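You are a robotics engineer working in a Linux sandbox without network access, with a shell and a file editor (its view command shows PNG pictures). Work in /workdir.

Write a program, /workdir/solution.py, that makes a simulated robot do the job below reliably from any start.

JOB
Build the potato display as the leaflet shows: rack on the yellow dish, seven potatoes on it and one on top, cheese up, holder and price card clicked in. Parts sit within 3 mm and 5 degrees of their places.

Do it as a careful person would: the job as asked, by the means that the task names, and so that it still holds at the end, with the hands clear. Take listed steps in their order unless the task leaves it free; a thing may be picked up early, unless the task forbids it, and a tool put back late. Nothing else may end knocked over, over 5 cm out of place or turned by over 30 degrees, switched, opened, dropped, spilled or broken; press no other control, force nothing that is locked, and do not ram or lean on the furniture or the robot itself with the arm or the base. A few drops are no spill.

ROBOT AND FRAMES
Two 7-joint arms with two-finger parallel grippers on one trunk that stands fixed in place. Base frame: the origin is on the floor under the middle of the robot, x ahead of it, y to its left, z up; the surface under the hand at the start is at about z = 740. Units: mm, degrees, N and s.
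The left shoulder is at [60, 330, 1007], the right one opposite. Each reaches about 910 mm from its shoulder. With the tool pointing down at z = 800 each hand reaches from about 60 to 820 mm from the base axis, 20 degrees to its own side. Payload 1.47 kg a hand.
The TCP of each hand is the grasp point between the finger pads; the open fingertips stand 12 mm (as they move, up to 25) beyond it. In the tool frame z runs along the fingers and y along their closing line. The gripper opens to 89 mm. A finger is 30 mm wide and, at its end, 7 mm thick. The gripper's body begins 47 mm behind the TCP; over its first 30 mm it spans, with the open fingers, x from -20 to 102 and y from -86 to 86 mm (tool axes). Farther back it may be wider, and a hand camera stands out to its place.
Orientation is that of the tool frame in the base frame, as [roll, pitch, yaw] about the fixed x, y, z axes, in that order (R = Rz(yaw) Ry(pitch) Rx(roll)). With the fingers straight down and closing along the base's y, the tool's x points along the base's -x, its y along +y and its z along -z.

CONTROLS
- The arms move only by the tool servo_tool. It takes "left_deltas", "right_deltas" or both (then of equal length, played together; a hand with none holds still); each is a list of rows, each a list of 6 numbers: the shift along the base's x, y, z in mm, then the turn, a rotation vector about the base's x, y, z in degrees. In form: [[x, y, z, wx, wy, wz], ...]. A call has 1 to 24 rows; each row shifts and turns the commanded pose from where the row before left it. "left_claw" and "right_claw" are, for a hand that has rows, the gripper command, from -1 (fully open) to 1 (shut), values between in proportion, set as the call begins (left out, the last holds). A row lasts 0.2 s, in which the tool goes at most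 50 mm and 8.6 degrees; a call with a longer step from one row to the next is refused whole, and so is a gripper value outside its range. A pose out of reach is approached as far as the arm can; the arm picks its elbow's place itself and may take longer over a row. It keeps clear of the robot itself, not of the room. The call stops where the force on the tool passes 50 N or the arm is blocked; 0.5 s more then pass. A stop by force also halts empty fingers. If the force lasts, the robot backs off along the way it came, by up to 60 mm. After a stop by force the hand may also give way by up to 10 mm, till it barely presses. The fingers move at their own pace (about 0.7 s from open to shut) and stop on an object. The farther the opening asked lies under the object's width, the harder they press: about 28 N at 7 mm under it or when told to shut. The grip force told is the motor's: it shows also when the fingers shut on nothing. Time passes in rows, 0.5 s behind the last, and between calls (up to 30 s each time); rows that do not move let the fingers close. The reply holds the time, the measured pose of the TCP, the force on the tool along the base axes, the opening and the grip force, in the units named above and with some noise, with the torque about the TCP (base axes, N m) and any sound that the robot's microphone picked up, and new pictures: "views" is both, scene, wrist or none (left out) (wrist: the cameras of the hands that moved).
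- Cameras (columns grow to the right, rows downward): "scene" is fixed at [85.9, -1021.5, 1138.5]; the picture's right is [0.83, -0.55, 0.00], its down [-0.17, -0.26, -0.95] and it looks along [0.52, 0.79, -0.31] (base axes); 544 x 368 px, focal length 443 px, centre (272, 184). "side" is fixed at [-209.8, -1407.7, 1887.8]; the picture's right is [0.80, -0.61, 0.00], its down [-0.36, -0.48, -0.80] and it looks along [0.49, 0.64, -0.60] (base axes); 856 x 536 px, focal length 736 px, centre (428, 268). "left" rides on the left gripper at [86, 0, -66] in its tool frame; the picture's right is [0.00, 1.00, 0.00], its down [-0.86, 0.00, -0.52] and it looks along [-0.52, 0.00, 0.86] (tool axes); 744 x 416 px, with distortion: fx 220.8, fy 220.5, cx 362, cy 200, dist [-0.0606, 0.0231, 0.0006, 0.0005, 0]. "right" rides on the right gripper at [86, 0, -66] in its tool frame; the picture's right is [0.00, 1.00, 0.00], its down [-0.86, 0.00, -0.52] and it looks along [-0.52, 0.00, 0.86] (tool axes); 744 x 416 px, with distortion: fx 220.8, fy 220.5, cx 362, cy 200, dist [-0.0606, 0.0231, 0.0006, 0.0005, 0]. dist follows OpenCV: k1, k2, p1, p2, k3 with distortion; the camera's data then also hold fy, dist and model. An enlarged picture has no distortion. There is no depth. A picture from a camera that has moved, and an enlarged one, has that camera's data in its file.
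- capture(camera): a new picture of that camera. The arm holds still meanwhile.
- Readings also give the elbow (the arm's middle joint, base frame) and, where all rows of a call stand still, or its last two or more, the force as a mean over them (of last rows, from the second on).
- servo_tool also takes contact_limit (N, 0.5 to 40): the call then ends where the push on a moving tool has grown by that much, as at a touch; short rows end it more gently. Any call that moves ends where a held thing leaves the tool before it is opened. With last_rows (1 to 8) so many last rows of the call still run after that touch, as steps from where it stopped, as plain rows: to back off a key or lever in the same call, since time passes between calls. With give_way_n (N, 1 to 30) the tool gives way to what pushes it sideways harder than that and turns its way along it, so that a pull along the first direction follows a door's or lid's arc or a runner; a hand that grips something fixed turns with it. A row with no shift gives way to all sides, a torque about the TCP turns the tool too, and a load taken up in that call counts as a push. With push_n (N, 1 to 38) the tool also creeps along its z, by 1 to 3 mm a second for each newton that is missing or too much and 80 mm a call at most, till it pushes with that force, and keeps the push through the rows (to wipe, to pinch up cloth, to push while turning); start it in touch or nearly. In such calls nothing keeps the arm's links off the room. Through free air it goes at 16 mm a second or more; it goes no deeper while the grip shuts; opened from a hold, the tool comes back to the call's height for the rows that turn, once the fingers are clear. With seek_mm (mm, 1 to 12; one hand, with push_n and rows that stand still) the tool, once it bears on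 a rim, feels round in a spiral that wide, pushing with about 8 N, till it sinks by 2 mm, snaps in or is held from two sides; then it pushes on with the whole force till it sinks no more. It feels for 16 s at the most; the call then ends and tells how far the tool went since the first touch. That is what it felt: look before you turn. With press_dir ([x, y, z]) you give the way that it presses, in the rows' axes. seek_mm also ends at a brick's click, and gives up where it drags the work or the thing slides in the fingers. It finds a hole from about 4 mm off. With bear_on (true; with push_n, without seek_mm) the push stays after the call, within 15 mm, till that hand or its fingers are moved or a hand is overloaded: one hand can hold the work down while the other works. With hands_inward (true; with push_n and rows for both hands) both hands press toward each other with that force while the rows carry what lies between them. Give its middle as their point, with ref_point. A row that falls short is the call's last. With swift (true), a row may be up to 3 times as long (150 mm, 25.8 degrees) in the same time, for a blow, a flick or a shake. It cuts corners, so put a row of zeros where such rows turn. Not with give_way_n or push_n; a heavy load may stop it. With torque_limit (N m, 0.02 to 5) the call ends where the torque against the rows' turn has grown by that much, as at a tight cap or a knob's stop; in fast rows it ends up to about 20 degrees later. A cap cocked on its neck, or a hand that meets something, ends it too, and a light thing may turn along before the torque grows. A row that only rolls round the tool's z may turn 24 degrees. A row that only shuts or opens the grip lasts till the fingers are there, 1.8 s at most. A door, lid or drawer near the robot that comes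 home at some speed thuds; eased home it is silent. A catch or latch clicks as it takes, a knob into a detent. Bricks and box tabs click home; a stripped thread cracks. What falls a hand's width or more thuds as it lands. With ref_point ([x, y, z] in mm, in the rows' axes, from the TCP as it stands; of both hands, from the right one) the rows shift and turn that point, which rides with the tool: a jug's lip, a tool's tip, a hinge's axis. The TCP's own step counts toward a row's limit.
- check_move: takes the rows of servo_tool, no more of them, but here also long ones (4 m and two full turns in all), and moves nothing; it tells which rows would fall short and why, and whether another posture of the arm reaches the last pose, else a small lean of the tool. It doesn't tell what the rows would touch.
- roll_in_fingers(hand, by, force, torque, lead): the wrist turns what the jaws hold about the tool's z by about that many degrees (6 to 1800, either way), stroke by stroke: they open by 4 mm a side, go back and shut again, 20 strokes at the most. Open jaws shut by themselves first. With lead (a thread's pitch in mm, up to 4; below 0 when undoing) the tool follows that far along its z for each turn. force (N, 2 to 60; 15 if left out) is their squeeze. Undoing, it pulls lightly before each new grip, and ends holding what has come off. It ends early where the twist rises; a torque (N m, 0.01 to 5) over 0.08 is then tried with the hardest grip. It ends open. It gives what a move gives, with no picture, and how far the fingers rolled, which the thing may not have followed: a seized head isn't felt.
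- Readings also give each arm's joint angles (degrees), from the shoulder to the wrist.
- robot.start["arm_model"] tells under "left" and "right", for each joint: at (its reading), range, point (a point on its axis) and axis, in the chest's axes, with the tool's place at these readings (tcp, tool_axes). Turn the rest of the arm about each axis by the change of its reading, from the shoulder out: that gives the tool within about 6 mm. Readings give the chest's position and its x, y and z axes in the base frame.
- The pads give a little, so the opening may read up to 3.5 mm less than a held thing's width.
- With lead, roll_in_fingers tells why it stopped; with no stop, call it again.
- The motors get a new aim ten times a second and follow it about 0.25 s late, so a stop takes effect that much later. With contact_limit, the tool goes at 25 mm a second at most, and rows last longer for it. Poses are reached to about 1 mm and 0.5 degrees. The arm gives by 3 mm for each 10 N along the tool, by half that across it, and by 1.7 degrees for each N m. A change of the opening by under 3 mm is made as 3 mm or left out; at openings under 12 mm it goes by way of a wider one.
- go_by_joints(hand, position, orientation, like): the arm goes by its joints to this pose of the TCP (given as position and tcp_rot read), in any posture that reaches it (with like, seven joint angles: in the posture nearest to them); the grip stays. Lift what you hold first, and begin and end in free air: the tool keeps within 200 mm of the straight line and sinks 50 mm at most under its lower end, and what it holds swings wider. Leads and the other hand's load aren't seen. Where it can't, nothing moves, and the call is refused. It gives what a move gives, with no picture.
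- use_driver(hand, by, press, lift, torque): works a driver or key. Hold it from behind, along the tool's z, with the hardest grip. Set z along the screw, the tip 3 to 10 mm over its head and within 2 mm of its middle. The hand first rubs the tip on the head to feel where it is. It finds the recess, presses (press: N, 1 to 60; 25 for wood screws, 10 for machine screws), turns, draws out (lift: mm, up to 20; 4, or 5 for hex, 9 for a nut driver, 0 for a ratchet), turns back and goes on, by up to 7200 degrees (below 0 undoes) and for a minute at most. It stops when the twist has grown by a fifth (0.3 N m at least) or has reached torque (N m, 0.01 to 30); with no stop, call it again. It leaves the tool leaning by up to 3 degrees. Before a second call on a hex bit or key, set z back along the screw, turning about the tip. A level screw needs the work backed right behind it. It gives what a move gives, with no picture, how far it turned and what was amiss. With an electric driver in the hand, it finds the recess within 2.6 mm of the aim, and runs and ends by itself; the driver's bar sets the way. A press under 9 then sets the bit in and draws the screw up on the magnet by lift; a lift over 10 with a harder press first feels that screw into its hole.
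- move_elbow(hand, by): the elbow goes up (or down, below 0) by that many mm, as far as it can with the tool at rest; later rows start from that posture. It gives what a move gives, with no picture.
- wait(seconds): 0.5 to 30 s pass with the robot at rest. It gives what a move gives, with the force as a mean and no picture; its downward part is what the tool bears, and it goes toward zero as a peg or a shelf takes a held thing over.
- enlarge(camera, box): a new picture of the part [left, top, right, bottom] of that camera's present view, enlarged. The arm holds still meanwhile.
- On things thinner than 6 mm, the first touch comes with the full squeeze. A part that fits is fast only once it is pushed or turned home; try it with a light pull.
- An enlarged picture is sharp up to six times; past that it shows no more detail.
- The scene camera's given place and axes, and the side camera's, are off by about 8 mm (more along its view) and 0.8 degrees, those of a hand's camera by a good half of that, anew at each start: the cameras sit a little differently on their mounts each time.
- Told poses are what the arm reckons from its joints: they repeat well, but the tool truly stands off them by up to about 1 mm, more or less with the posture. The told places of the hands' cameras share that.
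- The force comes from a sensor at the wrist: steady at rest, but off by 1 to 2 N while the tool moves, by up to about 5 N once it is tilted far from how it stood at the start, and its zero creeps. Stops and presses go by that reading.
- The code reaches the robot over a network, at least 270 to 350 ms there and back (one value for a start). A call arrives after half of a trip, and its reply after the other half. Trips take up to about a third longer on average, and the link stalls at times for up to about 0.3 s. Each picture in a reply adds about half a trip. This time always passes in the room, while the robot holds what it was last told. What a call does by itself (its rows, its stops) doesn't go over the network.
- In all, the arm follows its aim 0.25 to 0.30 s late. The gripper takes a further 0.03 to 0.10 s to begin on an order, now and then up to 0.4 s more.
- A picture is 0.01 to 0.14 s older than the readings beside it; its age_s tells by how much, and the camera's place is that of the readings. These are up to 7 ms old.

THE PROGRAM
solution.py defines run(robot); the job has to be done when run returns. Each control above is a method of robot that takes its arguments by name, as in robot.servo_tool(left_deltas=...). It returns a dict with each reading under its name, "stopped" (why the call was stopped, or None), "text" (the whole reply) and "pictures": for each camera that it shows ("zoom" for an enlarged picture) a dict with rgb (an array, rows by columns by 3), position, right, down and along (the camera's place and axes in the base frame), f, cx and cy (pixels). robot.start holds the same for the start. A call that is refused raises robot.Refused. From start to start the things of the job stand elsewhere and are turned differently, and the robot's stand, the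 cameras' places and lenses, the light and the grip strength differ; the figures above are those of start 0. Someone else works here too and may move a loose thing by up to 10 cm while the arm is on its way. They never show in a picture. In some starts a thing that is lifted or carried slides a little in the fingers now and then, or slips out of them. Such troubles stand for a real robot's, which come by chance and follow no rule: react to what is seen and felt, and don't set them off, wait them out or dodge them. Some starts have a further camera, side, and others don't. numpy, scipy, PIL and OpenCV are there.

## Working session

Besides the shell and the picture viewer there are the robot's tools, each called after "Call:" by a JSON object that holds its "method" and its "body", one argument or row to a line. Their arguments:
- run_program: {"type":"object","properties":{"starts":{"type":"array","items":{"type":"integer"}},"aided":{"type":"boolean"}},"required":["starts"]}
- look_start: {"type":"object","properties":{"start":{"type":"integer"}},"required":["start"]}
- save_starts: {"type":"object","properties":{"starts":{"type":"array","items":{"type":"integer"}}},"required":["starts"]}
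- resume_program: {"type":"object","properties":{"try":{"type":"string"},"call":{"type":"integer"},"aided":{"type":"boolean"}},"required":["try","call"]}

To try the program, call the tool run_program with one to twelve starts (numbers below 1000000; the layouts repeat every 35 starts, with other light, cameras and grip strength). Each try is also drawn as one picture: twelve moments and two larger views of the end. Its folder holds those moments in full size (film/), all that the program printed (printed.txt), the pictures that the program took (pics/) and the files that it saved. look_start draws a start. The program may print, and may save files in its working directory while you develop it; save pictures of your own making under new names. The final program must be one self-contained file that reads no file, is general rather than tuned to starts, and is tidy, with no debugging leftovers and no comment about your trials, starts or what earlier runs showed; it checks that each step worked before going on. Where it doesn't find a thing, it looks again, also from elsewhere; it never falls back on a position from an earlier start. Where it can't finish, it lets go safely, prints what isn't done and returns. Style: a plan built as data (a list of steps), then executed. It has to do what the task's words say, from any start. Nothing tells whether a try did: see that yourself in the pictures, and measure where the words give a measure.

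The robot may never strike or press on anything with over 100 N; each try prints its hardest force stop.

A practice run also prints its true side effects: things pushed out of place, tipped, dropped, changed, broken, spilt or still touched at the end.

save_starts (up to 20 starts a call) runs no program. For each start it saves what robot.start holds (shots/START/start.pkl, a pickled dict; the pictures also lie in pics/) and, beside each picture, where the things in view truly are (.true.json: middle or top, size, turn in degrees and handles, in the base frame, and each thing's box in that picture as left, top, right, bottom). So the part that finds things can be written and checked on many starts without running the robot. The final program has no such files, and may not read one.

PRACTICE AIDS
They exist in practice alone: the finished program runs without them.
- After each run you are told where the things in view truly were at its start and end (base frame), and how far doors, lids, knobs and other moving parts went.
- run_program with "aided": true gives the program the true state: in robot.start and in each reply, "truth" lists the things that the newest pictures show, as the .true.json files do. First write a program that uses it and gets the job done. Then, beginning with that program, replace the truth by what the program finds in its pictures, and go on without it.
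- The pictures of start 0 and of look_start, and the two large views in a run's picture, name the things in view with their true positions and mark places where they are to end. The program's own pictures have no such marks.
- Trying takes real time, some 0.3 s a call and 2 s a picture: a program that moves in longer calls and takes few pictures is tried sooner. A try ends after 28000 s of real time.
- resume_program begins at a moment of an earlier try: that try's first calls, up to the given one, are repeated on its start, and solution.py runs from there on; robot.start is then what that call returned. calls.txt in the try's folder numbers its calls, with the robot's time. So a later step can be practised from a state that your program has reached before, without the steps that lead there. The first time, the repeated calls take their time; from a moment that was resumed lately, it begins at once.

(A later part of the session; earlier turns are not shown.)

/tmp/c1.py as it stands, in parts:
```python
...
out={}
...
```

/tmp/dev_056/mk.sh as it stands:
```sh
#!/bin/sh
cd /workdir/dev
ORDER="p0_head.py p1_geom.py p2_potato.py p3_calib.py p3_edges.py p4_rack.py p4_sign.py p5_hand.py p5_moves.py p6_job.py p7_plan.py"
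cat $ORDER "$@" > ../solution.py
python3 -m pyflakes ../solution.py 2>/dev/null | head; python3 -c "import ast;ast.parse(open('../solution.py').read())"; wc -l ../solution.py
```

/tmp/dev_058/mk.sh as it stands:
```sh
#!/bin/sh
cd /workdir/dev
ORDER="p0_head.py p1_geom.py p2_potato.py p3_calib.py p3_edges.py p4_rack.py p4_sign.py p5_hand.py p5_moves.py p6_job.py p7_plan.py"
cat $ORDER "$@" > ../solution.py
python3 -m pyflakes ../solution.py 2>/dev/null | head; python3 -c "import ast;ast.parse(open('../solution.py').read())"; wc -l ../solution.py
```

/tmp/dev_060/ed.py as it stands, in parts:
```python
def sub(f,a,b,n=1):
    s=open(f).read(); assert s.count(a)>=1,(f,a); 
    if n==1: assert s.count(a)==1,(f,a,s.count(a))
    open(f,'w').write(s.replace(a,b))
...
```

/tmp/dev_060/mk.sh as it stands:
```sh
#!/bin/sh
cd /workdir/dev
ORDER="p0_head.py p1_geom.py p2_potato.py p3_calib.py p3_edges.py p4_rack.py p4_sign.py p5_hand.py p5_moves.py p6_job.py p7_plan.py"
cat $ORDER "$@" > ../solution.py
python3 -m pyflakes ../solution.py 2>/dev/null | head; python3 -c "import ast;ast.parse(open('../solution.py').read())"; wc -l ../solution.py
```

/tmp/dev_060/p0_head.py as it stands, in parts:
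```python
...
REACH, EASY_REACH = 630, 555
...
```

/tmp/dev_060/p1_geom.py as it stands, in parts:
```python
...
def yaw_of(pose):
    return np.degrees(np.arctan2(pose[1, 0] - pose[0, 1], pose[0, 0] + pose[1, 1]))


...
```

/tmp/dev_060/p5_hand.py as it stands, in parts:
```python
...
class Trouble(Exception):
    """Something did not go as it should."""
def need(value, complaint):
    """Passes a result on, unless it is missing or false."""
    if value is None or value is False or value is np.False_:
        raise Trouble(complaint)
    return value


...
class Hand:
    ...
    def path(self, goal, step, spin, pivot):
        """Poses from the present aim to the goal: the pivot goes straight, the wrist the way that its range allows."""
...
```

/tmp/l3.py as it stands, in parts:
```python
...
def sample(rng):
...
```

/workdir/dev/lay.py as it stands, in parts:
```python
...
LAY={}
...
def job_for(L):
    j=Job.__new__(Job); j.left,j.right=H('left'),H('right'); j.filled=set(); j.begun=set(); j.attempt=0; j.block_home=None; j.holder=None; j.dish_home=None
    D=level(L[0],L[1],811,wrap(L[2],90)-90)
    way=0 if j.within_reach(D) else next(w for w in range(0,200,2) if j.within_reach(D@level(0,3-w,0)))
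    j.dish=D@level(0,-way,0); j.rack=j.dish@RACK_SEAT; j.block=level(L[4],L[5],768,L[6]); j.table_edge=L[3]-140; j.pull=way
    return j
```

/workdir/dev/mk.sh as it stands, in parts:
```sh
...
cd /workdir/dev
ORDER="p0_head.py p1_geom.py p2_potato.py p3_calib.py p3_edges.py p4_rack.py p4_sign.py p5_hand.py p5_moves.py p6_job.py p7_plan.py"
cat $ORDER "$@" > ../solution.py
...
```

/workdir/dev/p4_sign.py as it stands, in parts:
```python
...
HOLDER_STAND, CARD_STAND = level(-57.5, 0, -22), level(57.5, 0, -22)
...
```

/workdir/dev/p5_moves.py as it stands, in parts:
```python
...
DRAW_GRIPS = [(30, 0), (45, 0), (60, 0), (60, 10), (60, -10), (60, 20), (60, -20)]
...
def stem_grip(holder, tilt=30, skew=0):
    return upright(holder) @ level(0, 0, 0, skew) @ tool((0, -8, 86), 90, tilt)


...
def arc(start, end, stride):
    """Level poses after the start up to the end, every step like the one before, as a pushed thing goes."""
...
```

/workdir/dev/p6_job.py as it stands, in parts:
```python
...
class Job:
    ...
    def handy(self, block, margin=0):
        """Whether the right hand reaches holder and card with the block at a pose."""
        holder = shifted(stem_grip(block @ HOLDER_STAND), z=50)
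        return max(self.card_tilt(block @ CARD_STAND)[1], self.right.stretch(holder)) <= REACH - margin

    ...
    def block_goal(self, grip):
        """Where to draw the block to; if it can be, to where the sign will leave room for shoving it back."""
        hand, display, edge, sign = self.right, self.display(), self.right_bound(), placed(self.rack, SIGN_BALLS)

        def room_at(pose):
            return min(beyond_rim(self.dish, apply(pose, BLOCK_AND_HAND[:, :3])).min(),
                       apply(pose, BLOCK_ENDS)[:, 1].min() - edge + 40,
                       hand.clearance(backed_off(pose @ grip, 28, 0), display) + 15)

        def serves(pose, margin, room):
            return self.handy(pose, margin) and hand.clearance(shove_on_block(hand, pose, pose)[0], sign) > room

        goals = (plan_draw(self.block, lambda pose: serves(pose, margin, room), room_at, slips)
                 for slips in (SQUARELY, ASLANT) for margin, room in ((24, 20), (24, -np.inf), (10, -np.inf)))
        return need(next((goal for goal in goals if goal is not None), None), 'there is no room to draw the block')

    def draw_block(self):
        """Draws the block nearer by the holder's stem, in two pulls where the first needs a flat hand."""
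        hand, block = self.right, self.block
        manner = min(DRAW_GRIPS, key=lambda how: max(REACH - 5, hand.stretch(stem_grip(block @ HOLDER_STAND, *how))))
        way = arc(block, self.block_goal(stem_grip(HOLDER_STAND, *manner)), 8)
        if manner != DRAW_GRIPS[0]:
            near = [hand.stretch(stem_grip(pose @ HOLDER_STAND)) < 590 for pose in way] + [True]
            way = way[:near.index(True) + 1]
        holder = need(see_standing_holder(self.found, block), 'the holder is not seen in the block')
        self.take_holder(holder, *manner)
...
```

```bash
cd /workdir/dev; cat ed.py; python3 - <<'E'
from ed import sub, between
sub('p6_job.py', '''        return need(next((goal for goal in goals if goal is not None), None), 'there is no room to draw the block')

    def draw_block(self):
        """Draws the block nearer by the holder's stem, in two pulls where the first needs a flat hand."""
        hand, block = self.right, self.block
        manner = min(DRAW_GRIPS, key=lambda how: max(REACH - 5, hand.stretch(stem_grip(block @ HOLDER_STAND, *how))))
        way = arc(block, self.block_goal(stem_grip(HOLDER_STAND, *manner)), 8)
        if manner != DRAW_GRIPS[0]:
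            near = [hand.stretch(stem_grip(pose @ HOLDER_STAND)) < 590 for pose in way] + [True]
            way = way[:near.index(True) + 1]
        holder''', '''        return next((goal for goal in goals if goal is not None), None)

    def plan_pull(self):
        """The tilt and skew of a grip on the holder's stem, and the block's way; a flat hand draws it only part way."""
        def stretch(block, manner=()):
            return self.right.stretch(stem_grip(block @ HOLDER_STAND, *manner))

        for manner in sorted(DRAW_GRIPS, key=lambda manner: max(REACH - 5, stretch(self.block, manner))):
            goal = self.block_goal(stem_grip(HOLDER_STAND, *manner))
            if goal is not None:
                way = arc(self.block, goal, 8)
                near = [manner != DRAW_GRIPS[0] and stretch(pose) < 590 for pose in way] + [True]
                return manner, way[:near.index(True) + 1]
        raise Trouble('there is no room to draw the block')

    def draw_block(self):
        """Draws the block nearer by the holder's stem."""
        hand, block = self.right, self.block
        manner, way = self.plan_pull()
        holder''')
E
cat > /tmp/l4.py <<'E'
from lay import *
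import sys
sys.path.insert(0,'/tmp')
from l3 import sample
def plan(L):
    j=job_for(L); hand=j.right; out=[]
    for k in range(4):
        block=j.block
        if j.handy(block,0 if k==0 else -4): return out
        try: manner,way=j.plan_pull()
        except Trouble: return out+['NOROOM']
        st=hand.stretch(stem_grip(block @ HOLDER_STAND, *manner))
        gap=inv(block)@way[0]
        j.block=way[-1]
        out.append('%s %.0f%s slip %.1f%s -> %.0f %.0f %.0f'%(manner,st,' FAR' if st>650 else '',gap[0,3]/-gap[1,3],' ASL' if abs(gap[0,3]/gap[1,3])>0.4 else '',*j.block[:2,3],yaw_of(j.block)))
    return out+['MANY']
if sys.argv[1]=='real':
    for s,L in LAY.items(): print(s,*plan(L),sep=' | ')
else:
    rng=np.random.default_rng(int(sys.argv[1]))
    for s in range(int(sys.argv[2])):
        L=sample(rng); print(np.round(L).astype(int).tolist(),*plan(L),sep=' | ',flush=True)
E
cat py; cat lib.py | head -20; time ./py /tmp/l4.py real
```

```text
def sub(f,a,b,n=1):
    s=open(f).read(); assert s.count(a)>=1,(f,a); 
    if n==1: assert s.count(a)==1,(f,a,s.count(a))
    open(f,'w').write(s.replace(a,b))
def between(f,a,b,new):
    s=open(f).read(); i=s.index(a); j=s.index(b,i+1) if b else len(s); open(f,'w').write(s[:i]+new+s[j:])
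#!/bin/sh
cd /workdir/dev; PYTHONPATH=/workdir/dev:$PYTHONPATH exec python3 "$@"
import glob as _g, os as _o
for _f in sorted(_g.glob(_o.path.dirname(_o.path.abspath(__file__))+'/p[0-9]*_*.py')): exec(compile(open(_f).read(),_f,'exec'))
from util import load, sheet, truth
from PIL import Image
import time, json, glob, os
np.set_printoptions(suppress=True,linewidth=170,precision=2)
def tr(p,name,near=None):
    T=[t for t in (p.get('truth') or []) if t['name']==name]
    if near is not None: T.sort(key=lambda t:np.hypot(*(np.array(t['centre'][:2])-near[:2])))
    return T[0] if T else None
def tcp_of(p): return frame(Rotation.from_euler('xyz',p['rot'],degrees=True).as_matrix(),p['tcp'])
def draw(view,pts,im=None,col=(0,255,0),k=1):
    if im is None: im=cv2.resize(view.rgb.astype('u1'),None,fx=k,fy=k,interpolation=cv2.INTER_CUBIC)
    for u,v in (view.project(np.reshape(pts,(-1,3)))+0.5)*k-0.5:
        if -5<u<5000 and -5<v<5000: cv2.circle(im,(int(u*16),int(v*16)),14,col,-1,cv2.LINE_AA,4)
    return im
def lv(f):
    p=load(f); return p,View(p,np.array(p['h_'+p['cam']]['mount']) if 'cam' in p else np.eye(4))
def show(P): return 'None' if P is None else '(%.1f %.1f %.1f yaw %.1f tilt %.1f)' % (*P[:3, 3], yaw_of(P), tilt_of(P))
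def brief(t): return None if t is None else (t['centre'], t['yaw'], t['tilt'])
0 | (30, 0) 566 slip 0.0 -> 660 -540 -108
1 | (30, 0) 575 slip 0.2 -> 727 -446 -108
2 | (30, 0) 616 slip 0.0 -> 773 -511 -130
3 | (30, 0) 622 slip 0.0 -> 805 -444 -125
4 | (30, 0) 576 slip 0.3 -> 762 -417 -114
5 | (30, 0) 570 slip 0.0 -> 700 -481 -110
6 | (30, 0) 607 slip 0.0 -> 770 -421 -120
7 | (60, 0) 615 slip 0.3 -> 810 -351 -120
8 | (30, 0) 554 slip 0.0 -> 717 -534 -119
9 | (30, 0) 511 slip -0.3 -> 666 -455 -103
10 | (30, 0) 600 slip 0.0 -> 796 -438 -123
11 | (30, 0) 586 slip 0.0 -> 724 -447 -108
12 | (30, 0) 497 slip 0.0 -> 714 -386 -96
13 | (30, 0) 541 slip 0.3 -> 740 -426 -110
14 | (45, 0) 598 slip 0.3 -> 839 -471 -90 | (30, 0) 587 slip 0.1 -> 760 -462 -118
15 | (60, 0) 624 slip 0.0 -> 810 -394 -121
16 | (30, 0) 579 slip 0.0 -> 726 -444 -110
17 | (30, 0) 600 slip 0.3 -> 648 -498 -93
18 | (30, 0) 593 slip 0.0 -> 771 -488 -125
19 | (30, 0) 467 slip 0.0 -> 691 -458 -98
20 | (60, 0) 606 slip 0.2 -> 809 -298 -115
21 | (30, 0) 611 slip 0.2 -> 594 -567 -104
22 | (30, 0) 561 slip 0.0 -> 752 -452 -118
23 | (30, 0) 620 slip 0.1 -> 809 -330 -117
24 | (60, 20) 631 slip 0.1 -> 808 -249 -111
25 | (30, 0) 592 slip 0.0 -> 752 -450 -118
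26 | (45, 0) 601 slip 0.0 -> 851 -388 -83 | (30, 0) 588 slip 0.0 -> 762 -380 -110
27 | (30, 0) 618 slip 0.3 -> 656 -468 -90
28 | (30, 0) 603 slip 0.3 -> 645 -502 -91
29 | (45, 0) 592 slip 0.3 -> 849 -381 -86 | (30, 0) 589 slip 0.3 -> 768 -393 -114
30 | (30, 0) 506 slip -0.2 -> 660 -512 -102
31 | (45, 0) 619 slip 0.3 -> 802 -434 -127
32 | (45, 0) 589 slip 0.0 -> 833 -429 -101 | (30, 0) 589 slip 0.0 -> 785 -414 -119
33 | (30, 0) 515 slip 0.0 -> 694 -424 -97
34 | (60, 20) 643 slip 1.4 ASL -> 801 -412 -121
real	0m43.777s
user	0m43.421s
sys	0m0.052s
```

```bash
cd /workdir/dev; ./mk.sh dbg.py; cat dbg.py | head -80; (./py /tmp/l4.py 1 300 > /tmp/l4_1.txt &) 
```

```text
2444 ../solution.py


# ======== debugging hooks
import json as _json, functools as _ft, traceback as _tb, time as _time
from PIL import Image as _Image
np.set_printoptions(suppress=True, linewidth=200, precision=1)
TAG = ['x']
DEBUG = {}
_fo = fit_outline
def fit_outline(*a):
    r = _fo(*a); DEBUG['share'] = r[1]; return r
_count = [0]
TRUTH = {}
_log = open('log.txt', 'w'); _trace = open('trace.txt', 'w')
def log(*a):
    print(*a, file=_log, flush=True)


class Spy:
    def __init__(self, robot):
        self.__dict__['r'] = robot
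        self.__dict__['hands'] = {}
        self.__dict__['n'] = [0]

    def __getattr__(self, k):
        v = getattr(self.r, k)
        if not callable(v) or k == 'Refused':
            return v

        def call(**kw):
            out = v(**kw)
            self.n[0] += 1
            TRUTH['clock'], TRUTH['n'] = out.get('clock', TRUTH.get('clock')), self.n[0]
            if out.get('truth'):
                TRUTH['last'] = out['truth']
            for name, p in (out.get('pictures') or {}).items():
                cam = kw.get('camera', name)
                _count[0] += 1
                f = '%03d_%s_%s%s' % (_count[0], TAG[-1], cam[0], 'z' if name == 'zoom' else 'w')
                TRUTH['pic'] = f
                _Image.fromarray(p['rgb']).save(f + '.png', compress_level=1)
                d = {a: (b.tolist() if hasattr(b, 'tolist') else b) for a, b in p.items() if a != 'rgb'}
                d['truth'] = out.get('truth')
                for n, h in self.hands.items():
                    d['h_' + n] = dict(tcp=h.read('position'), rot=h.read('tcp_rot'), width=h.read('width'), mount=h.mount.tolist(), load=None if h.load is None else h.load.tolist())
                d['cam'] = cam
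                d['job'] = {a: getattr(JOB[0], a).tolist() for a in ('dish', 'rack', 'block', 'holder') if getattr(JOB[0], a, None) is not None}
                _json.dump(d, open(f + '.json', 'w'))
            if k == 'go_by_joints':
                log('    joints #%d %.0fs' % (self.n[0], out['clock']), kw['hand'], np.round(out[kw['hand'] + '_joint angles']).astype(int).tolist(), out[kw['hand'] + '_position'], out['stopped'])
            if k == 'servo_tool':
                n = 'left' if 'left_deltas' in kw else 'right'
                print(self.n[0], '%.0f' % out['clock'], TAG[-1], n[0], len(kw[n + '_deltas']), out[n + '_position'], out[n + '_tcp_rot'], 'F', out[n + '_contact_force'], 'w', out[n + '_width'], np.round(out[n + '_joint angles']).astype(int).tolist(), out['stopped'] and out['stopped'][:60], file=_trace, flush=True)
                notes = [l for l in out['text'].split('\n') if 'joints allow' not in l and not ('force on the tool changed' in l and TAG[-1] in ('setpotato', 'setrack', 'moveaside', 'drag', 'takelyingholder')) and not l.startswith(('left_', 'right_', 'chest', 'clock'))]
                n = 'left' if 'left_deltas' in kw else 'right'
                q = np.round(out[n + '_joint angles']).astype(int).tolist()
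                if abs(q[4]) > 140 or abs(q[6]) > 172:
                    if TRUTH.get('q') != q: notes.append('WRIST')
                    TRUTH['q'] = q
                notes = [n for n in notes if not n.startswith('stops so far')]
                if notes:
                    log('    ! #%d %s %.0fs %s' % (self.n[0], TAG[-1], out['clock'], n[0]), out[n + '_position'], out[n + '_contact_force'], out[n + '_width'], q, ' | '.join(notes)[:170])
            return out
        return call


def true(name, near=None):
    T = [t for t in TRUTH.get('last', []) if t['name'] == name]
    if near is not None:
        T.sort(key=lambda t: norm(np.array(t['centre']) - near[:3] + (0, 0, 20)))
    return T[0] if T else None


def brief(t):
    return '' if t is None else 'T(%d %d %d yaw %d tilt %d)' % (*t['centre'], t['yaw'], t['tilt'])


def show(P):
    return 'None' if P is None else '(%.1f %.1f %.1f yaw %.1f tilt %.1f)' % (*P[:3, 3], yaw_of(P), tilt_of(P))
```

Call:
{"method": "run_program", "body": {
  "starts": [34,24,69],
  "aided": true
}}

```text
start 34: the program ran to its end; ended at 1124 s after 725 calls; force stops 0; side effects: none; picture: runs/063_start34/film.png
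truly, at the start (base frame, mm): square yellow dish middle [616.0, -238.0, 776.0], turned -89.0 degrees; potato rack middle [510.0, -533.0, 765.0], turned 4.0 degrees; cheese potato middle [473.0, 59.0, 764.0], turned 178.0 degrees; cheese potato middle [480.0, 144.0, 764.0], turned 171.0 degrees; cheese potato middle [486.0, 227.0, 764.0], turned -4.0 degrees; cheese potato middle [570.0, 50.0, 764.0], turned 175.0 degrees; cheese potato middle [576.0, 133.0, 764.0], turned -9.0 degrees; cheese potato middle [585.0, 222.0, 764.0], turned 180.0 degrees; cheese potato middle [666.0, 38.0, 764.0], turned -1.0 degrees; cheese potato middle [676.0, 127.0, 764.0], turned 173.0 degrees; card holder middle [950.0, -300.0, 811.0], turned -117.0 degrees; cheese potato price card middle [899.0, -404.0, 781.0], turned -117.0 degrees; dark baking tray middle [577.0, 134.0, 746.0], turned -95.0 degrees; uncapped kale pouch middle [607.0, 400.0, 806.0], turned -87.0 degrees; uncapped kale pouch middle [677.0, 400.0, 806.0], turned -92.0 degrees
truly, at the end (base frame, mm): square yellow dish middle [616.0, -238.0, 776.0], turned -89.0 degrees; potato rack middle [615.0, -238.0, 820.0], turned -89.0 degrees; cheese potato middle [684.0, -284.0, 835.0], turned -89.0 degrees; cheese potato middle [683.0, -188.0, 835.0], turned -89.0 degrees; cheese potato middle [612.0, -161.0, 835.0], turned -89.0 degrees; cheese potato middle [615.0, -314.0, 835.0], turned -89.0 degrees; cheese potato middle [613.0, -238.0, 835.0], turned -89.0 degrees; cheese potato middle [543.0, -191.0, 835.0], turned -89.0 degrees; cheese potato middle [546.0, -287.0, 835.0], turned -89.0 degrees; cheese potato middle [613.0, -237.0, 874.0], turned -89.0 degrees; card holder middle [724.0, -236.0, 881.0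], turned -89.0 degrees; cheese potato price card middle [725.0, -236.0, 969.0], turned -88.0 degrees; uncapped kale pouch middle [607.0, 400.0, 806.0], turned -87.0 degrees; uncapped carrot pouch middle [607.0, 520.0, 806.0], turned -93.0 degrees; uncapped kale pouch middle [677.0, 400.0, 806.0], turned -92.0 degrees; uncapped carrot pouch middle [677.0, 520.0, 806.0], turned -88.0 degrees
truly, parts that move: pizza box inner wall turns from 90 (shut) to 0 (open) degrees: 0 at the start, 0 to 0 on the way, 0 at the end; pizza box wall top turns from 90 (shut) to 0 (open) degrees: -0 at the start, -0 to -0 on the way, -0 at the end; pizza box right front ear turns from 90 (shut) to 0 (open) degrees: -0 at the start, -0 to -0 on the way, -0 at the end; pizza box front wall turns from 90 (shut) to 0 (open) degrees: -0 at the start, -0 to -0 on the way, -0 at the end
The potato display is built.

start 24: the program ran to its end; ended at 1307 s after 874 calls; force stops 0; side effects: none; picture: runs/063_start24/film.png
truly, at the start (base frame, mm): square yellow dish middle [522.0, -179.0, 776.0], turned 93.0 degrees; potato rack middle [651.0, -485.0, 765.0], turned -15.0 degrees; cheese potato middle [533.0, 113.0, 764.0], turned 177.0 degrees; cheese potato middle [543.0, 199.0, 764.0], turned 170.0 degrees; cheese potato middle [549.0, 281.0, 764.0], turned -5.0 degrees; cheese potato middle [631.0, 103.0, 764.0], turned 174.0 degrees; cheese potato middle [638.0, 186.0, 764.0], turned -10.0 degrees; cheese potato middle [649.0, 274.0, 764.0], turned 179.0 degrees; cheese potato middle [726.0, 90.0, 764.0], turned -2.0 degrees; cheese potato middle [738.0, 178.0, 764.0], turned 172.0 degrees; card holder middle [931.0, -235.0, 811.0], turned -121.0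 degrees; cheese potato price card middle [873.0, -335.0, 781.0], turned -121.0 degrees; dark baking tray middle [639.0, 187.0, 746.0], turned -96.0 degrees; uncapped kale pouch middle [607.0, 450.0, 806.0], turned -87.0 degrees; uncapped kale pouch middle [677.0, 450.0, 806.0], turned -92.0 degrees
truly, at the end (base frame, mm): square yellow dish middle [522.0, -179.0, 776.0], turned 93.0 degrees; potato rack middle [521.0, -178.0, 820.0], turned -87.0 degrees; cheese potato middle [592.0, -221.0, 835.0], turned -87.0 degrees; cheese potato middle [586.0, -125.0, 835.0], turned -87.0 degrees; cheese potato middle [520.0, -178.0, 835.0], turned -86.0 degrees; cheese potato middle [523.0, -254.0, 835.0], turned -86.0 degrees; cheese potato middle [519.0, -177.0, 874.0], turned -87.0 degrees; cheese potato middle [452.0, -229.0, 835.0], turned -87.0 degrees; cheese potato middle [514.0, -100.0, 835.0], turned -87.0 degrees; cheese potato middle [446.0, -133.0, 835.0], turned -86.0 degrees; card holder middle [887.0, -380.0, 743.0], turned -51.0 degrees; cheese potato price card middle [860.0, -336.0, 781.0], turned -115.0 degrees; uncapped kale pouch middle [607.0, 450.0, 806.0], turned -87.0 degrees; uncapped carrot pouch middle [607.0, 570.0, 806.0], turned -93.0 degrees; uncapped kale pouch middle [677.0, 450.0, 806.0], turned -92.0 degrees; uncapped carrot pouch middle [677.0, 570.0, 806.0], turned -88.0 degrees
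truly, parts that move: pizza box inner wall turns from 90 (shut) to 0 (open) degrees: 0 at the start, 0 to 0 on the way, 0 at the end; pizza box wall top turns from 90 (shut) to 0 (open) degrees: -0 at the start, -0 to -0 on the way, -0 at the end; pizza box front wall turns from 90 (shut) to 0 (open) degrees: -0 at the start, -0 to -0 on the way, -0 at the end; pizza box left front ear turns from 90 (shut) to 0 (open) degrees: -0 at the start, -0 to -0 on the way, -0 at the end
middle potato on the rack: the potato is not where it was
holder clicked in: the holder has fallen out of reach
holder clicked in: the holder has fallen out of reach
holder clicked in: the holder has fallen out of reach
holder clicked in: the holder has fallen out of reach
holder clicked in: the holder has fallen out of reach
holder clicked in: the holder has fallen out of reach
Not done: holder clicked in; price card clicked in

start 69: the program ran to its end; ended at 1595 s after 1001 calls; force stops 1, the hardest at 50 N; side effects: none; picture: runs/063_start69/film.png
truly, at the start (base frame, mm): square yellow dish middle [615.0, -238.0, 776.0], turned -89.0 degrees; potato rack middle [510.0, -533.0, 765.0], turned 4.0 degrees; cheese potato middle [473.0, 59.0, 764.0], turned 178.0 degrees; cheese potato middle [481.0, 144.0, 764.0], turned 171.0 degrees; cheese potato middle [486.0, 227.0, 764.0], turned -4.0 degrees; cheese potato middle [570.0, 50.0, 764.0], turned 175.0 degrees; cheese potato middle [576.0, 133.0, 764.0], turned -9.0 degrees; cheese potato middle [586.0, 221.0, 764.0], turned 180.0 degrees; cheese potato middle [666.0, 38.0, 764.0], turned -1.0 degrees; cheese potato middle [676.0, 127.0, 764.0], turned 173.0 degrees; card holder middle [950.0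, -301.0, 811.0], turned -117.0 degrees; cheese potato price card middle [899.0, -404.0, 781.0], turned -117.0 degrees; dark baking tray middle [577.0, 134.0, 746.0], turned -95.0 degrees; uncapped kale pouch middle [607.0, 400.0, 806.0], turned -87.0 degrees; uncapped kale pouch middle [677.0, 400.0, 806.0], turned -92.0 degrees
truly, at the end (base frame, mm): square yellow dish middle [616.0, -238.0, 776.0], turned -89.0 degrees; potato rack middle [614.0, -239.0, 820.0], turned -89.0 degrees; cheese potato middle [684.0, -284.0, 835.0], turned -89.0 degrees; cheese potato middle [682.0, -189.0, 835.0], turned -89.0 degrees; cheese potato middle [611.0, -160.0, 835.0], turned -89.0 degrees; cheese potato middle [614.0, -315.0, 835.0], turned -89.0 degrees; cheese potato middle [613.0, -238.0, 835.0], turned -89.0 degrees; cheese potato middle [613.0, -238.0, 874.0], turned -89.0 degrees; cheese potato middle [542.0, -191.0, 835.0], turned -89.0 degrees; cheese potato middle [544.0, -287.0, 835.0], turned -89.0 degrees; card holder middle [722.0, -237.0, 881.0], turned -89.0 degrees; cheese potato price card middle [722.0, -236.0, 969.0], turned -89.0 degrees; uncapped kale pouch middle [607.0, 400.0, 806.0], turned -87.0 degrees; uncapped carrot pouch middle [607.0, 520.0, 806.0], turned -93.0 degrees; uncapped kale pouch middle [677.0, 400.0, 806.0], turned -92.0 degrees; uncapped carrot pouch middle [677.0, 520.0, 806.0], turned -88.0 degrees
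truly, parts that move: pizza box inner wall turns from 90 (shut) to 0 (open) degrees: 0 at the start, 0 to 0 on the way, 0 at the end; pizza box wall top turns from 90 (shut) to 0 (open) degrees: -0 at the start, -0 to -0 on the way, -0 at the end; pizza box right front ear turns from 90 (shut) to 0 (open) degrees: -0 at the start, -0 to -0 on the way, -0 at the end; pizza box front wall turns from 90 (shut) to 0 (open) degrees: -0 at the start, -0 to -0 on the way, -0 at the end; pizza box left front ear turns from 90 (shut) to 0 (open) degrees: -0 at the start, -0 to -0 on the way, -0 at the end
block within reach: the holder is not where it was
front right potato on the rack: the left hand was stopped
front right potato on the rack: the left hand was stopped
potato on top: the right hand was stopped
holder clicked in: the right hand was stopped
holder clicked in: the right hand has met something
The potato display is built.
```

```bash
cd /workdir/runs; grep -n -v "potato" 063_start24/log.txt | cut -c1-260 | sed -n 1,70p
```

```text
3:ACT left camera calibrated #5 14s R [1, -26, -13, 125, -4, 70, -10] [-22, -343, 1293]
10:    mount [-0.1, 2.4, 2.5, -0.2, 0.5, -0.1] 0.06
11:DONE left camera calibrated #32 51s
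12:ACT right camera calibrated #32 51s R [1, -26, -13, 125, -4, 70, -10] [-22, -343, 1293]
19:    mount [-1.2, 2.0, 4.9, -0.3, -0.2, 0.2] 0.07
20:DONE right camera calibrated #61 94s
21:    017_finddish_rz see_dish (521.0 -178.9 810.6 yaw -86.9 tilt 0.0) 1.00 T(522 -179 776 yaw 93 tilt 0)
22:    018_finddish_rz see_dish (521.1 -178.9 810.5 yaw -86.9 tilt 0.0) 1.00 T(522 -179 776 yaw 93 tilt 0)
23:DONE dish within reach #71 109s
24:ACT rack on the dish #71 109s R [-40, 6, 61, 100, -5, 78, 22] [131, -330, 1296]
25:    020_findlooserack_rz see_rack (651.1 -484.8 760.0 yaw 74.9 tilt 0.0) 0.71 T(651 -485 765 yaw -15 tilt 0)
26:    021_setrack_rw see_rack (650.3 -484.7 760.0 yaw -15.0 tilt 0.0) 0.66 T(651 -485 765 yaw -15 tilt 0)
27:    022_setrack_rw see_rack (521.3 -178.3 843.4 yaw -86.9 tilt 1.0) 0.79 T(522 -178 848 yaw -87 tilt 1)
28:    in hand rack [-0.2, -0.5, -1.0, -0.2, 0.9, -0.2]
29:    023_setrack_rw see_rack (521.0 -179.5 826.1 yaw -86.9 tilt 0.1) 0.78 T(522 -179 831 yaw -87 tilt 0)
30:    in hand rack [0.5, 0.2, -0.4, 0.0, 0.0, -0.1]
31:    024_finddish_rz see_dish (521.1 -178.9 810.6 yaw -86.9 tilt 0.0) 0.79 T(522 -179 776 yaw 93 tilt 0)
32:    024_finddish_rz see_rack (521.6 -177.9 814.5 yaw -86.5 tilt 0.3) 0.94 T(522 -178 820 yaw -87 tilt 0)
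33:    OFF racksits [-0.9, 0.5, -0.0, -0.2, -0.2, 0.4] False
34:ACT rack on the dish #109 168s R [-33, 4, 53, 100, -3, 78, 20] [126, -323, 1297]
35:    025_setrack_rw see_rack (521.5 -178.3 814.6 yaw -86.4 tilt 0.3) 0.81 T(522 -178 820 yaw -87 tilt 0)
36:    026_setrack_rw see_rack (520.5 -180.5 845.5 yaw -87.0 tilt 0.8) 0.74 T(521 -179 851 yaw -87 tilt 0)
37:    in hand rack [1.6, 0.1, -1.3, 0.0, -0.8, 0.0]
38:    027_setrack_rw see_rack (520.4 -179.9 826.3 yaw -86.5 tilt 0.3) 0.77 T(521 -179 832 yaw -87 tilt 0)
39:    in hand rack [0.1, 0.1, -0.3, -0.1, -0.1, 0.1]
40:    028_finddish_rz see_dish (521.3 -179.3 810.5 yaw -86.9 tilt 0.0) 0.86 T(522 -179 776 yaw 93 tilt 0)
41:    028_finddish_rz see_rack (520.4 -178.6 814.5 yaw -86.7 tilt 0.3) 0.93 T(521 -178 820 yaw -87 tilt 0)
42:    OFF racksits [-0.8, -0.9, -0.0, -0.3, -0.2, 0.2] True
43:DONE rack on the dish #141 211s
44:    030_findblock_rz see_block (903.4 -285.1 768.0 yaw -120.9 tilt 0.0) 0.74 T(903 -285 754 yaw -121 tilt 0)
45:ACT block within reach #147 219s R [-20, 27, 38, 88, -32, 44, 28] [231, -358, 1249]
46:    030_findblock_rz see_outline (930.5 -235.4 746.0 yaw -120.8 tilt 0.0) 0.80 
47:    031_takeholder_rw see_outline (935.3 -238.2 746.0 yaw -120.6 tilt 0.0) 0.84 
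48:    032_findblock_rz see_block (806.7 -238.5 768.0 yaw -107.2 tilt 0.0) 0.86 T(806 -238 754 yaw -107 tilt 0)
49:DONE block within reach #162 254s
52:    GRIP (532.9 110.8 783.4 yaw 177.0 tilt 0.3) right (180, 0, 65)
57:    038_finddish_rz see_dish (521.2 -179.1 810.2 yaw -86.9 tilt 0.0) 0.82 T(522 -179 776 yaw 93 tilt 0)
58:    038_finddish_rz see_rack (520.3 -178.3 814.2 yaw -86.7 tilt 0.3) 0.92 T(521 -178 820 yaw -87 tilt 0)
64:    GRIP (541.9 196.4 783.5 yaw 170.0 tilt 0.9) left (180, 0, 65)
67:    GRIP (426.4 128.5 779.5 yaw 179.7 tilt 0.4) right (180, 0, 65)
72:    joints #267 418s right [-15, -25, 0, 125, 3, 70, -15] [439.4, -420.3, 1081.3] None
73:    048_finddish_rz see_dish (520.9 -179.2 810.5 yaw -86.9 tilt 0.0) 0.82 T(522 -179 776 yaw 93 tilt 0)
74:    048_finddish_rz see_rack (520.0 -178.5 814.4 yaw -86.6 tilt 0.3) 0.88 T(521 -178 820 yaw -87 tilt 0)
80:    GRIP (630.6 100.6 783.2 yaw 174.0 tilt 0.3) left (180, 0, 65)
83:    GRIP (555.3 113.6 783.6 yaw 179.8 tilt 0.3) right (180, 0, 65)
88:    058_finddish_rz see_dish (521.2 -178.8 810.4 yaw -86.8 tilt 0.0) 0.80 T(522 -179 776 yaw 93 tilt 0)
89:    058_finddish_rz see_rack (520.2 -178.1 814.4 yaw -86.6 tilt 0.3) 0.86 T(521 -178 820 yaw -87 tilt 0)
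95:    GRIP (639.2 186.4 783.3 yaw -9.9 tilt 0.4) left (0, 0, 65)
98:    GRIP (556.5 117.1 783.6 yaw -0.3 tilt 0.0) right (0, 0, 65)
103:    GRIP (605.3 93.6 782.9 yaw 0.3 tilt 0.7) left (0, 0, 65)
106:    GRIP (550.8 282.4 783.5 yaw -5.0 tilt 0.6) left (0, 0, 65)
109:    GRIP (429.4 132.2 779.2 yaw -0.1 tilt 0.2) right (0, 0, 65)
114:    077_finddish_rz see_dish (520.9 -178.9 810.5 yaw -86.9 tilt 0.0) 0.81 T(522 -179 776 yaw 93 tilt 0)
115:    077_finddish_rz see_rack (520.1 -178.2 814.3 yaw -86.6 tilt 0.4) 0.82 T(521 -178 820 yaw -87 tilt 0)
121:    GRIP (727.8 90.5 783.6 yaw -2.0 tilt 0.3) left (0, 20, 65)
124:    GRIP (429.4 131.7 779.5 yaw 0.5 tilt 0.3) right (0, 0, 65)
129:    087_finddish_rz see_dish (521.0 -178.9 810.6 yaw -86.9 tilt 0.0) 0.81 T(522 -179 776 yaw 93 tilt 0)
130:    087_finddish_rz see_rack (520.1 -178.2 814.5 yaw -86.6 tilt 0.5) 0.75 T(521 -178 820 yaw -87 tilt 0)
136:    GRIP (648.6 272.1 783.0 yaw 178.9 tilt 0.3) left (180, 0, 65)
139:    GRIP (428.0 128.9 779.6 yaw 179.4 tilt 0.3) right (180, 0, 65)
144:    joints #596 925s right [-15, -26, 0, 126, 2, 70, -15] [439.0, -420.7, 1080.3] None
145:    097_finddish_rz see_dish (520.8 -179.0 810.5 yaw -86.8 tilt 0.0) 0.82 T(522 -179 776 yaw 93 tilt 0)
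146:    097_finddish_rz see_rack (520.0 -178.3 814.2 yaw -86.6 tilt 0.6) 0.70 T(521 -178 820 yaw -87 tilt 0)
152:    GRIP (737.3 175.9 782.8 yaw 172.0 tilt 0.1) left (180, 20, 65)
155:    GRIP (428.0 128.8 779.5 yaw -180.0 tilt 0.2) right (180, 0, 65)
160:    107_finddish_rz see_dish (521.0 -178.9 810.5 yaw -86.9 tilt 0.0) 0.82 T(522 -179 776 yaw 93 tilt 0)
161:    107_finddish_rz see_rack (520.2 -178.1 814.3 yaw -86.6 tilt 0.6) 0.65 T(521 -178 820 yaw -87 tilt 0)
165:    109_finddish_rz see_dish (521.0 -178.9 810.5 yaw -86.8 tilt 0.0) 0.82 T(522 -179 776 yaw 93 tilt 0)
166:    109_finddish_rz see_rack (520.2 -178.1 814.2 yaw -86.6 tilt 0.6) 0.65 T(521 -178 820 yaw -87 tilt 0)
170:    111_finddish_rz see_dish (521.0 -178.9 810.5 yaw -86.9 tilt 0.0) 0.81 T(522 -179 776 yaw 93 tilt 0)
```

```bash
cd /workdir/runs; grep -n -v "potato" 063_start69/log.txt | cut -c1-260 | sed -n 1,90p
```

```text
3:ACT left camera calibrated #5 14s R [10, -27, -20, 125, -8, 71, -6] [-23, -364, 1291]
10:    mount [-1.9, 2.5, 3.3, -0.5, 0.5, -0.6] 0.08
11:DONE left camera calibrated #32 50s
12:ACT right camera calibrated #32 50s R [10, -27, -20, 125, -8, 71, -6] [-23, -364, 1291]
19:    mount [-1.0, -3.0, 2.2, -0.4, -0.2, -0.3] 0.05
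20:DONE right camera calibrated #61 93s
21:    017_finddish_rz see_dish (614.9 -238.2 810.9 yaw -89.0 tilt 0.0) 1.00 T(615 -238 776 yaw -89 tilt 0)
22:    018_finddish_rz see_dish (614.6 -238.2 810.9 yaw -89.0 tilt 0.0) 1.00 T(615 -238 776 yaw -89 tilt 0)
23:DONE dish within reach #71 107s
24:ACT rack on the dish #71 107s R [-25, 2, 36, 106, -3, 63, 12] [118, -323, 1299]
25:    020_findlooserack_rz see_rack (509.2 -532.7 760.0 yaw 3.8 tilt 0.0) 0.82 T(510 -533 765 yaw 4 tilt 0)
26:    021_setrack_rw see_rack (509.2 -532.6 760.0 yaw 3.8 tilt 0.0) 0.86 T(510 -533 765 yaw 4 tilt 0)
27:    022_setrack_rw see_rack (612.4 -238.3 844.9 yaw -89.3 tilt 1.2) 0.84 T(612 -240 849 yaw -89 tilt 1)
28:    in hand rack [-1.6, -1.0, -1.8, -0.4, 1.0, -0.4]
29:    023_setrack_rw see_rack (614.4 -239.1 827.1 yaw -88.8 tilt 0.3) 0.85 T(614 -240 832 yaw -89 tilt 0)
30:    in hand rack [0.4, 0.1, -0.1, 0.2, -0.2, 0.0]
31:    024_finddish_rz see_dish (615.0 -238.1 810.8 yaw -89.0 tilt 0.0) 0.89 T(615 -238 776 yaw -89 tilt 0)
32:    024_finddish_rz see_rack (614.2 -238.5 815.0 yaw -88.9 tilt 0.4) 0.89 T(614 -239 820 yaw -89 tilt 0)
33:    OFF racksits [0.4, -0.7, 0.2, -0.1, -0.4, 0.0] True
34:DONE rack on the dish #109 162s
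35:    026_findblock_rz see_block (924.9 -352.2 768.0 yaw -116.8 tilt 0.0) 0.88 T(925 -353 754 yaw -117 tilt 0)
36:ACT block within reach #115 172s R [-18, 28, 28, 84, -22, 43, 17] [239, -361, 1243]
37:    026_findblock_rz see_outline (948.9 -300.4 746.0 yaw -116.8 tilt 0.0) 0.97 
38:    027_takeholder_rw see_outline (954.8 -301.8 746.0 yaw -116.5 tilt 0.0) 0.93 
39:  TROUBLE #119 ['x', 'drawblock', 'takeholder'] the holder is not where it was
40:    028_findblock_rz see_block (924.4 -352.8 768.0 yaw -116.8 tilt 0.0) 0.86 T(925 -353 754 yaw -117 tilt 0)
41:ACT block within reach #130 198s R [-20, 30, 30, 83, -24, 42, 16] [243, -370, 1239]
42:    028_findblock_rz see_outline (953.7 -301.8 746.0 yaw -116.5 tilt 0.0) 0.98 
43:    029_takeholder_rw see_outline (955.1 -301.9 746.0 yaw -117.0 tilt 0.0) 0.91 
44:    030_findblock_rz see_block (802.7 -411.0 768.0 yaw -121.6 tilt 0.0) 0.82 T(802 -411 754 yaw -121 tilt 0)
45:DONE block within reach #144 229s
48:    GRIP (470.8 56.1 783.5 yaw 178.0 tilt 0.1) right (180, 0, 65)
53:    036_finddish_rz see_dish (614.9 -238.3 810.6 yaw -89.0 tilt 0.0) 0.88 T(615 -238 776 yaw -89 tilt 0)
54:    036_finddish_rz see_rack (614.2 -238.6 814.8 yaw -89.0 tilt 0.5) 0.89 T(614 -239 820 yaw -89 tilt 0)
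60:    GRIP (478.3 142.1 783.6 yaw 171.0 tilt 0.6) right (180, 0, 65)
65:    joints #223 353s right [-14, -25, 0, 125, 3, 70, -15] [439.8, -418.5, 1081.0] None
66:    043_finddish_rz see_dish (614.6 -238.0 810.9 yaw -89.0 tilt 0.0) 0.87 T(615 -238 776 yaw -89 tilt 0)
67:    043_finddish_rz see_rack (613.8 -238.3 815.0 yaw -88.9 tilt 0.5) 0.87 T(614 -239 820 yaw -89 tilt 0)
73:    GRIP (568.7 47.8 783.4 yaw 175.0 tilt 0.2) right (180, 0, 65)
78:    050_finddish_rz see_dish (614.8 -238.1 810.9 yaw -89.0 tilt 0.0) 0.88 T(615 -238 776 yaw -89 tilt 0)
79:    050_finddish_rz see_rack (614.0 -238.5 815.0 yaw -88.9 tilt 0.6) 0.85 T(614 -239 820 yaw -89 tilt 0)
85:    GRIP (575.9 133.7 783.6 yaw -9.0 tilt 0.6) left (0, 0, 65)
88:    GRIP (494.9 59.9 783.6 yaw -0.2 tilt 0.3) right (0, 0, 65)
93:    060_finddish_rz see_dish (614.8 -238.2 810.7 yaw -89.0 tilt 0.0) 0.90 T(615 -238 776 yaw -89 tilt 0)
94:    060_finddish_rz see_rack (614.1 -238.5 814.8 yaw -88.9 tilt 0.5) 0.84 T(614 -239 820 yaw -89 tilt 0)
100:    GRIP (485.6 228.1 784.2 yaw -4.0 tilt 0.4) left (0, 0, 65)
103:    GRIP (495.2 60.2 783.5 yaw -0.2 tilt 0.4) right (0, 0, 65)
108:    070_finddish_rz see_dish (614.9 -238.2 810.7 yaw -89.0 tilt 0.0) 0.90 T(615 -238 776 yaw -89 tilt 0)
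109:    070_finddish_rz see_rack (614.2 -238.6 814.8 yaw -88.9 tilt 0.5) 0.83 T(614 -239 820 yaw -89 tilt 0)
115:    GRIP (666.2 39.4 783.8 yaw -1.0 tilt 0.3) left (180, 0, 65)
117:    ! #419 moveaside 642s l [506.0, 58.5, 860.3] [-0.3, 0.0, -0.3] 38.7 [24, 17, 7, 114, -3, 49, -146] stopped in row 6 (left hand): the held thing left the tool; the commanded pose is now the measured one
122:    GRIP (583.5 219.6 783.2 yaw 180.0 tilt 0.1) left (180, 0, 65)
124:    ! #449 moveaside 686s l [584.6, 220.4, 860.5] [-0.5, -0.5, 0.0] 38.7 [7, 19, 5, 111, -3, 50, 14] stopped in row 4 (left hand): the held thing left the tool; the commanded pose is now the measured one
129:    GRIP (674.0 125.0 783.5 yaw 173.0 tilt 0.3) left (180, 20, 65)
133:    GRIP (492.9 132.8 783.4 yaw 179.5 tilt 0.5) right (180, 0, 65)
138:    joints #518 794s right [-15, -25, 0, 125, 3, 70, -15] [440.1, -420.1, 1080.0] None
139:    089_finddish_rz see_dish (614.8 -238.1 810.7 yaw -89.0 tilt 0.0) 0.93 T(615 -238 776 yaw -89 tilt 0)
140:    089_finddish_rz see_rack (614.1 -238.5 814.8 yaw -88.9 tilt 0.5) 0.80 T(614 -239 820 yaw -89 tilt 0)
151:    GRIP (525.3 17.1 781.6 yaw -11.7 tilt 42.2) right (0, -10, 86)
154:    GRIP (490.6 60.8 783.4 yaw 105.5 tilt 0.4) right (0, 0, 65)
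159:    104_finddish_rz see_dish (614.6 -237.9 810.5 yaw -89.0 tilt 0.0) 0.88 T(616 -238 776 yaw -89 tilt 0)
160:    104_finddish_rz see_rack (614.0 -238.1 814.1 yaw -89.0 tilt 0.5) 0.78 T(614 -239 820 yaw -89 tilt 0)
164:    106_finddish_rz see_dish (614.6 -238.0 810.5 yaw -89.0 tilt 0.0) 0.88 T(616 -238 776 yaw -89 tilt 0)
165:    106_finddish_rz see_rack (614.0 -238.2 814.2 yaw -89.0 tilt 0.6) 0.78 T(614 -239 820 yaw -89 tilt 0)
169:    108_finddish_rz see_dish (614.6 -238.0 810.5 yaw -89.0 tilt 0.0) 0.88 T(616 -238 776 yaw -89 tilt 0)
170:    108_finddish_rz see_rack (614.0 -238.2 814.2 yaw -89.0 tilt 0.6) 0.76 T(614 -239 820 yaw -89 tilt 0)
174:    110_finddish_rz see_dish (614.7 -238.0 810.5 yaw -89.0 tilt 0.0) 0.88 T(616 -238 776 yaw -89 tilt 0)
175:    110_finddish_rz see_rack (614.0 -238.2 814.1 yaw -89.0 tilt 0.7) 0.76 T(614 -239 820 yaw -89 tilt 0)
179:    112_finddish_rz see_dish (614.7 -238.0 810.5 yaw -89.0 tilt 0.0) 0.88 T(616 -238 776 yaw -89 tilt 0)
180:    112_finddish_rz see_rack (614.0 -238.2 814.1 yaw -89.0 tilt 0.7) 0.76 T(614 -239 820 yaw -89 tilt 0)
184:    114_finddish_rz see_dish (614.6 -238.0 810.5 yaw -89.0 tilt 0.0) 0.88 T(616 -238 776 yaw -89 tilt 0)
185:    114_finddish_rz see_rack (614.0 -238.2 814.1 yaw -89.0 tilt 0.6) 0.76 T(614 -239 820 yaw -89 tilt 0)
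189:    116_finddish_rz see_dish (614.6 -238.0 810.5 yaw -89.0 tilt 0.0) 0.89 T(616 -238 776 yaw -89 tilt 0)
190:    116_finddish_rz see_rack (614.0 -238.2 814.2 yaw -89.0 tilt 0.6) 0.77 T(614 -239 820 yaw -89 tilt 0)
198:    GRIP (599.7 261.8 776.5 yaw 156.5 tilt 61.3) left (180, 0, 86)
201:    GRIP (496.9 56.6 781.4 yaw -105.1 tilt 42.2) right (0, -10, 86)
203:    joints #695 1090s right [-14, -25, -1, 125, 2, 70, -15] [440.6, -420.6, 1080.5] None
205:    GRIP (493.5 60.2 783.7 yaw 73.7 tilt 0.3) right (0, 0, 65)
209:    129_finddish_rz see_dish (614.7 -238.1 810.5 yaw -89.0 tilt 0.0) 0.88 T(616 -238 776 yaw -89 tilt 0)
210:    129_finddish_rz see_rack (614.0 -238.4 814.1 yaw -89.0 tilt 0.5) 0.77 T(614 -239 820 yaw -89 tilt 0)
213:    131_finddish_rz see_dish (614.7 -238.1 810.6 yaw -89.0 tilt 0.0) 0.90 T(616 -238 776 yaw -89 tilt 0)
218:    GRIP (547.5 33.6 772.8 yaw 67.5 tilt 73.0) right (0, -10, 86)
219:    joints #744 1171s left [-11, -34, -1, 132, 1, 72, -12] [399.5, 400.3, 1079.6] None
221:    138_finddish_rz see_dish (614.7 -238.0 810.9 yaw -89.0 tilt 0.0) 0.88 T(616 -238 776 yaw -89 tilt 0)
223:    GRIP (478.7 63.1 784.3 yaw 74.0 tilt 0.6) right (0, 0, 65)
228:    144_finddish_rz see_dish (614.6 -237.9 810.8 yaw -89.0 tilt 0.0) 0.90 T(616 -238 776 yaw -89 tilt 0)
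229:    144_finddish_rz see_rack (613.9 -238.2 814.4 yaw -89.0 tilt 0.5) 0.75 T(614 -239 820 yaw -89 tilt 0)
233:    146_findblock_rz see_block (802.8 -410.7 768.0 yaw -121.6 tilt 0.0) 0.82 T(802 -411 754 yaw -121 tilt 0)
234:DONE block still within reach #809 1274s
235:ACT holder clicked in #809 1274s R [22, 4, -25, 114, 5, 32, -5] [131, -324, 1296]
```

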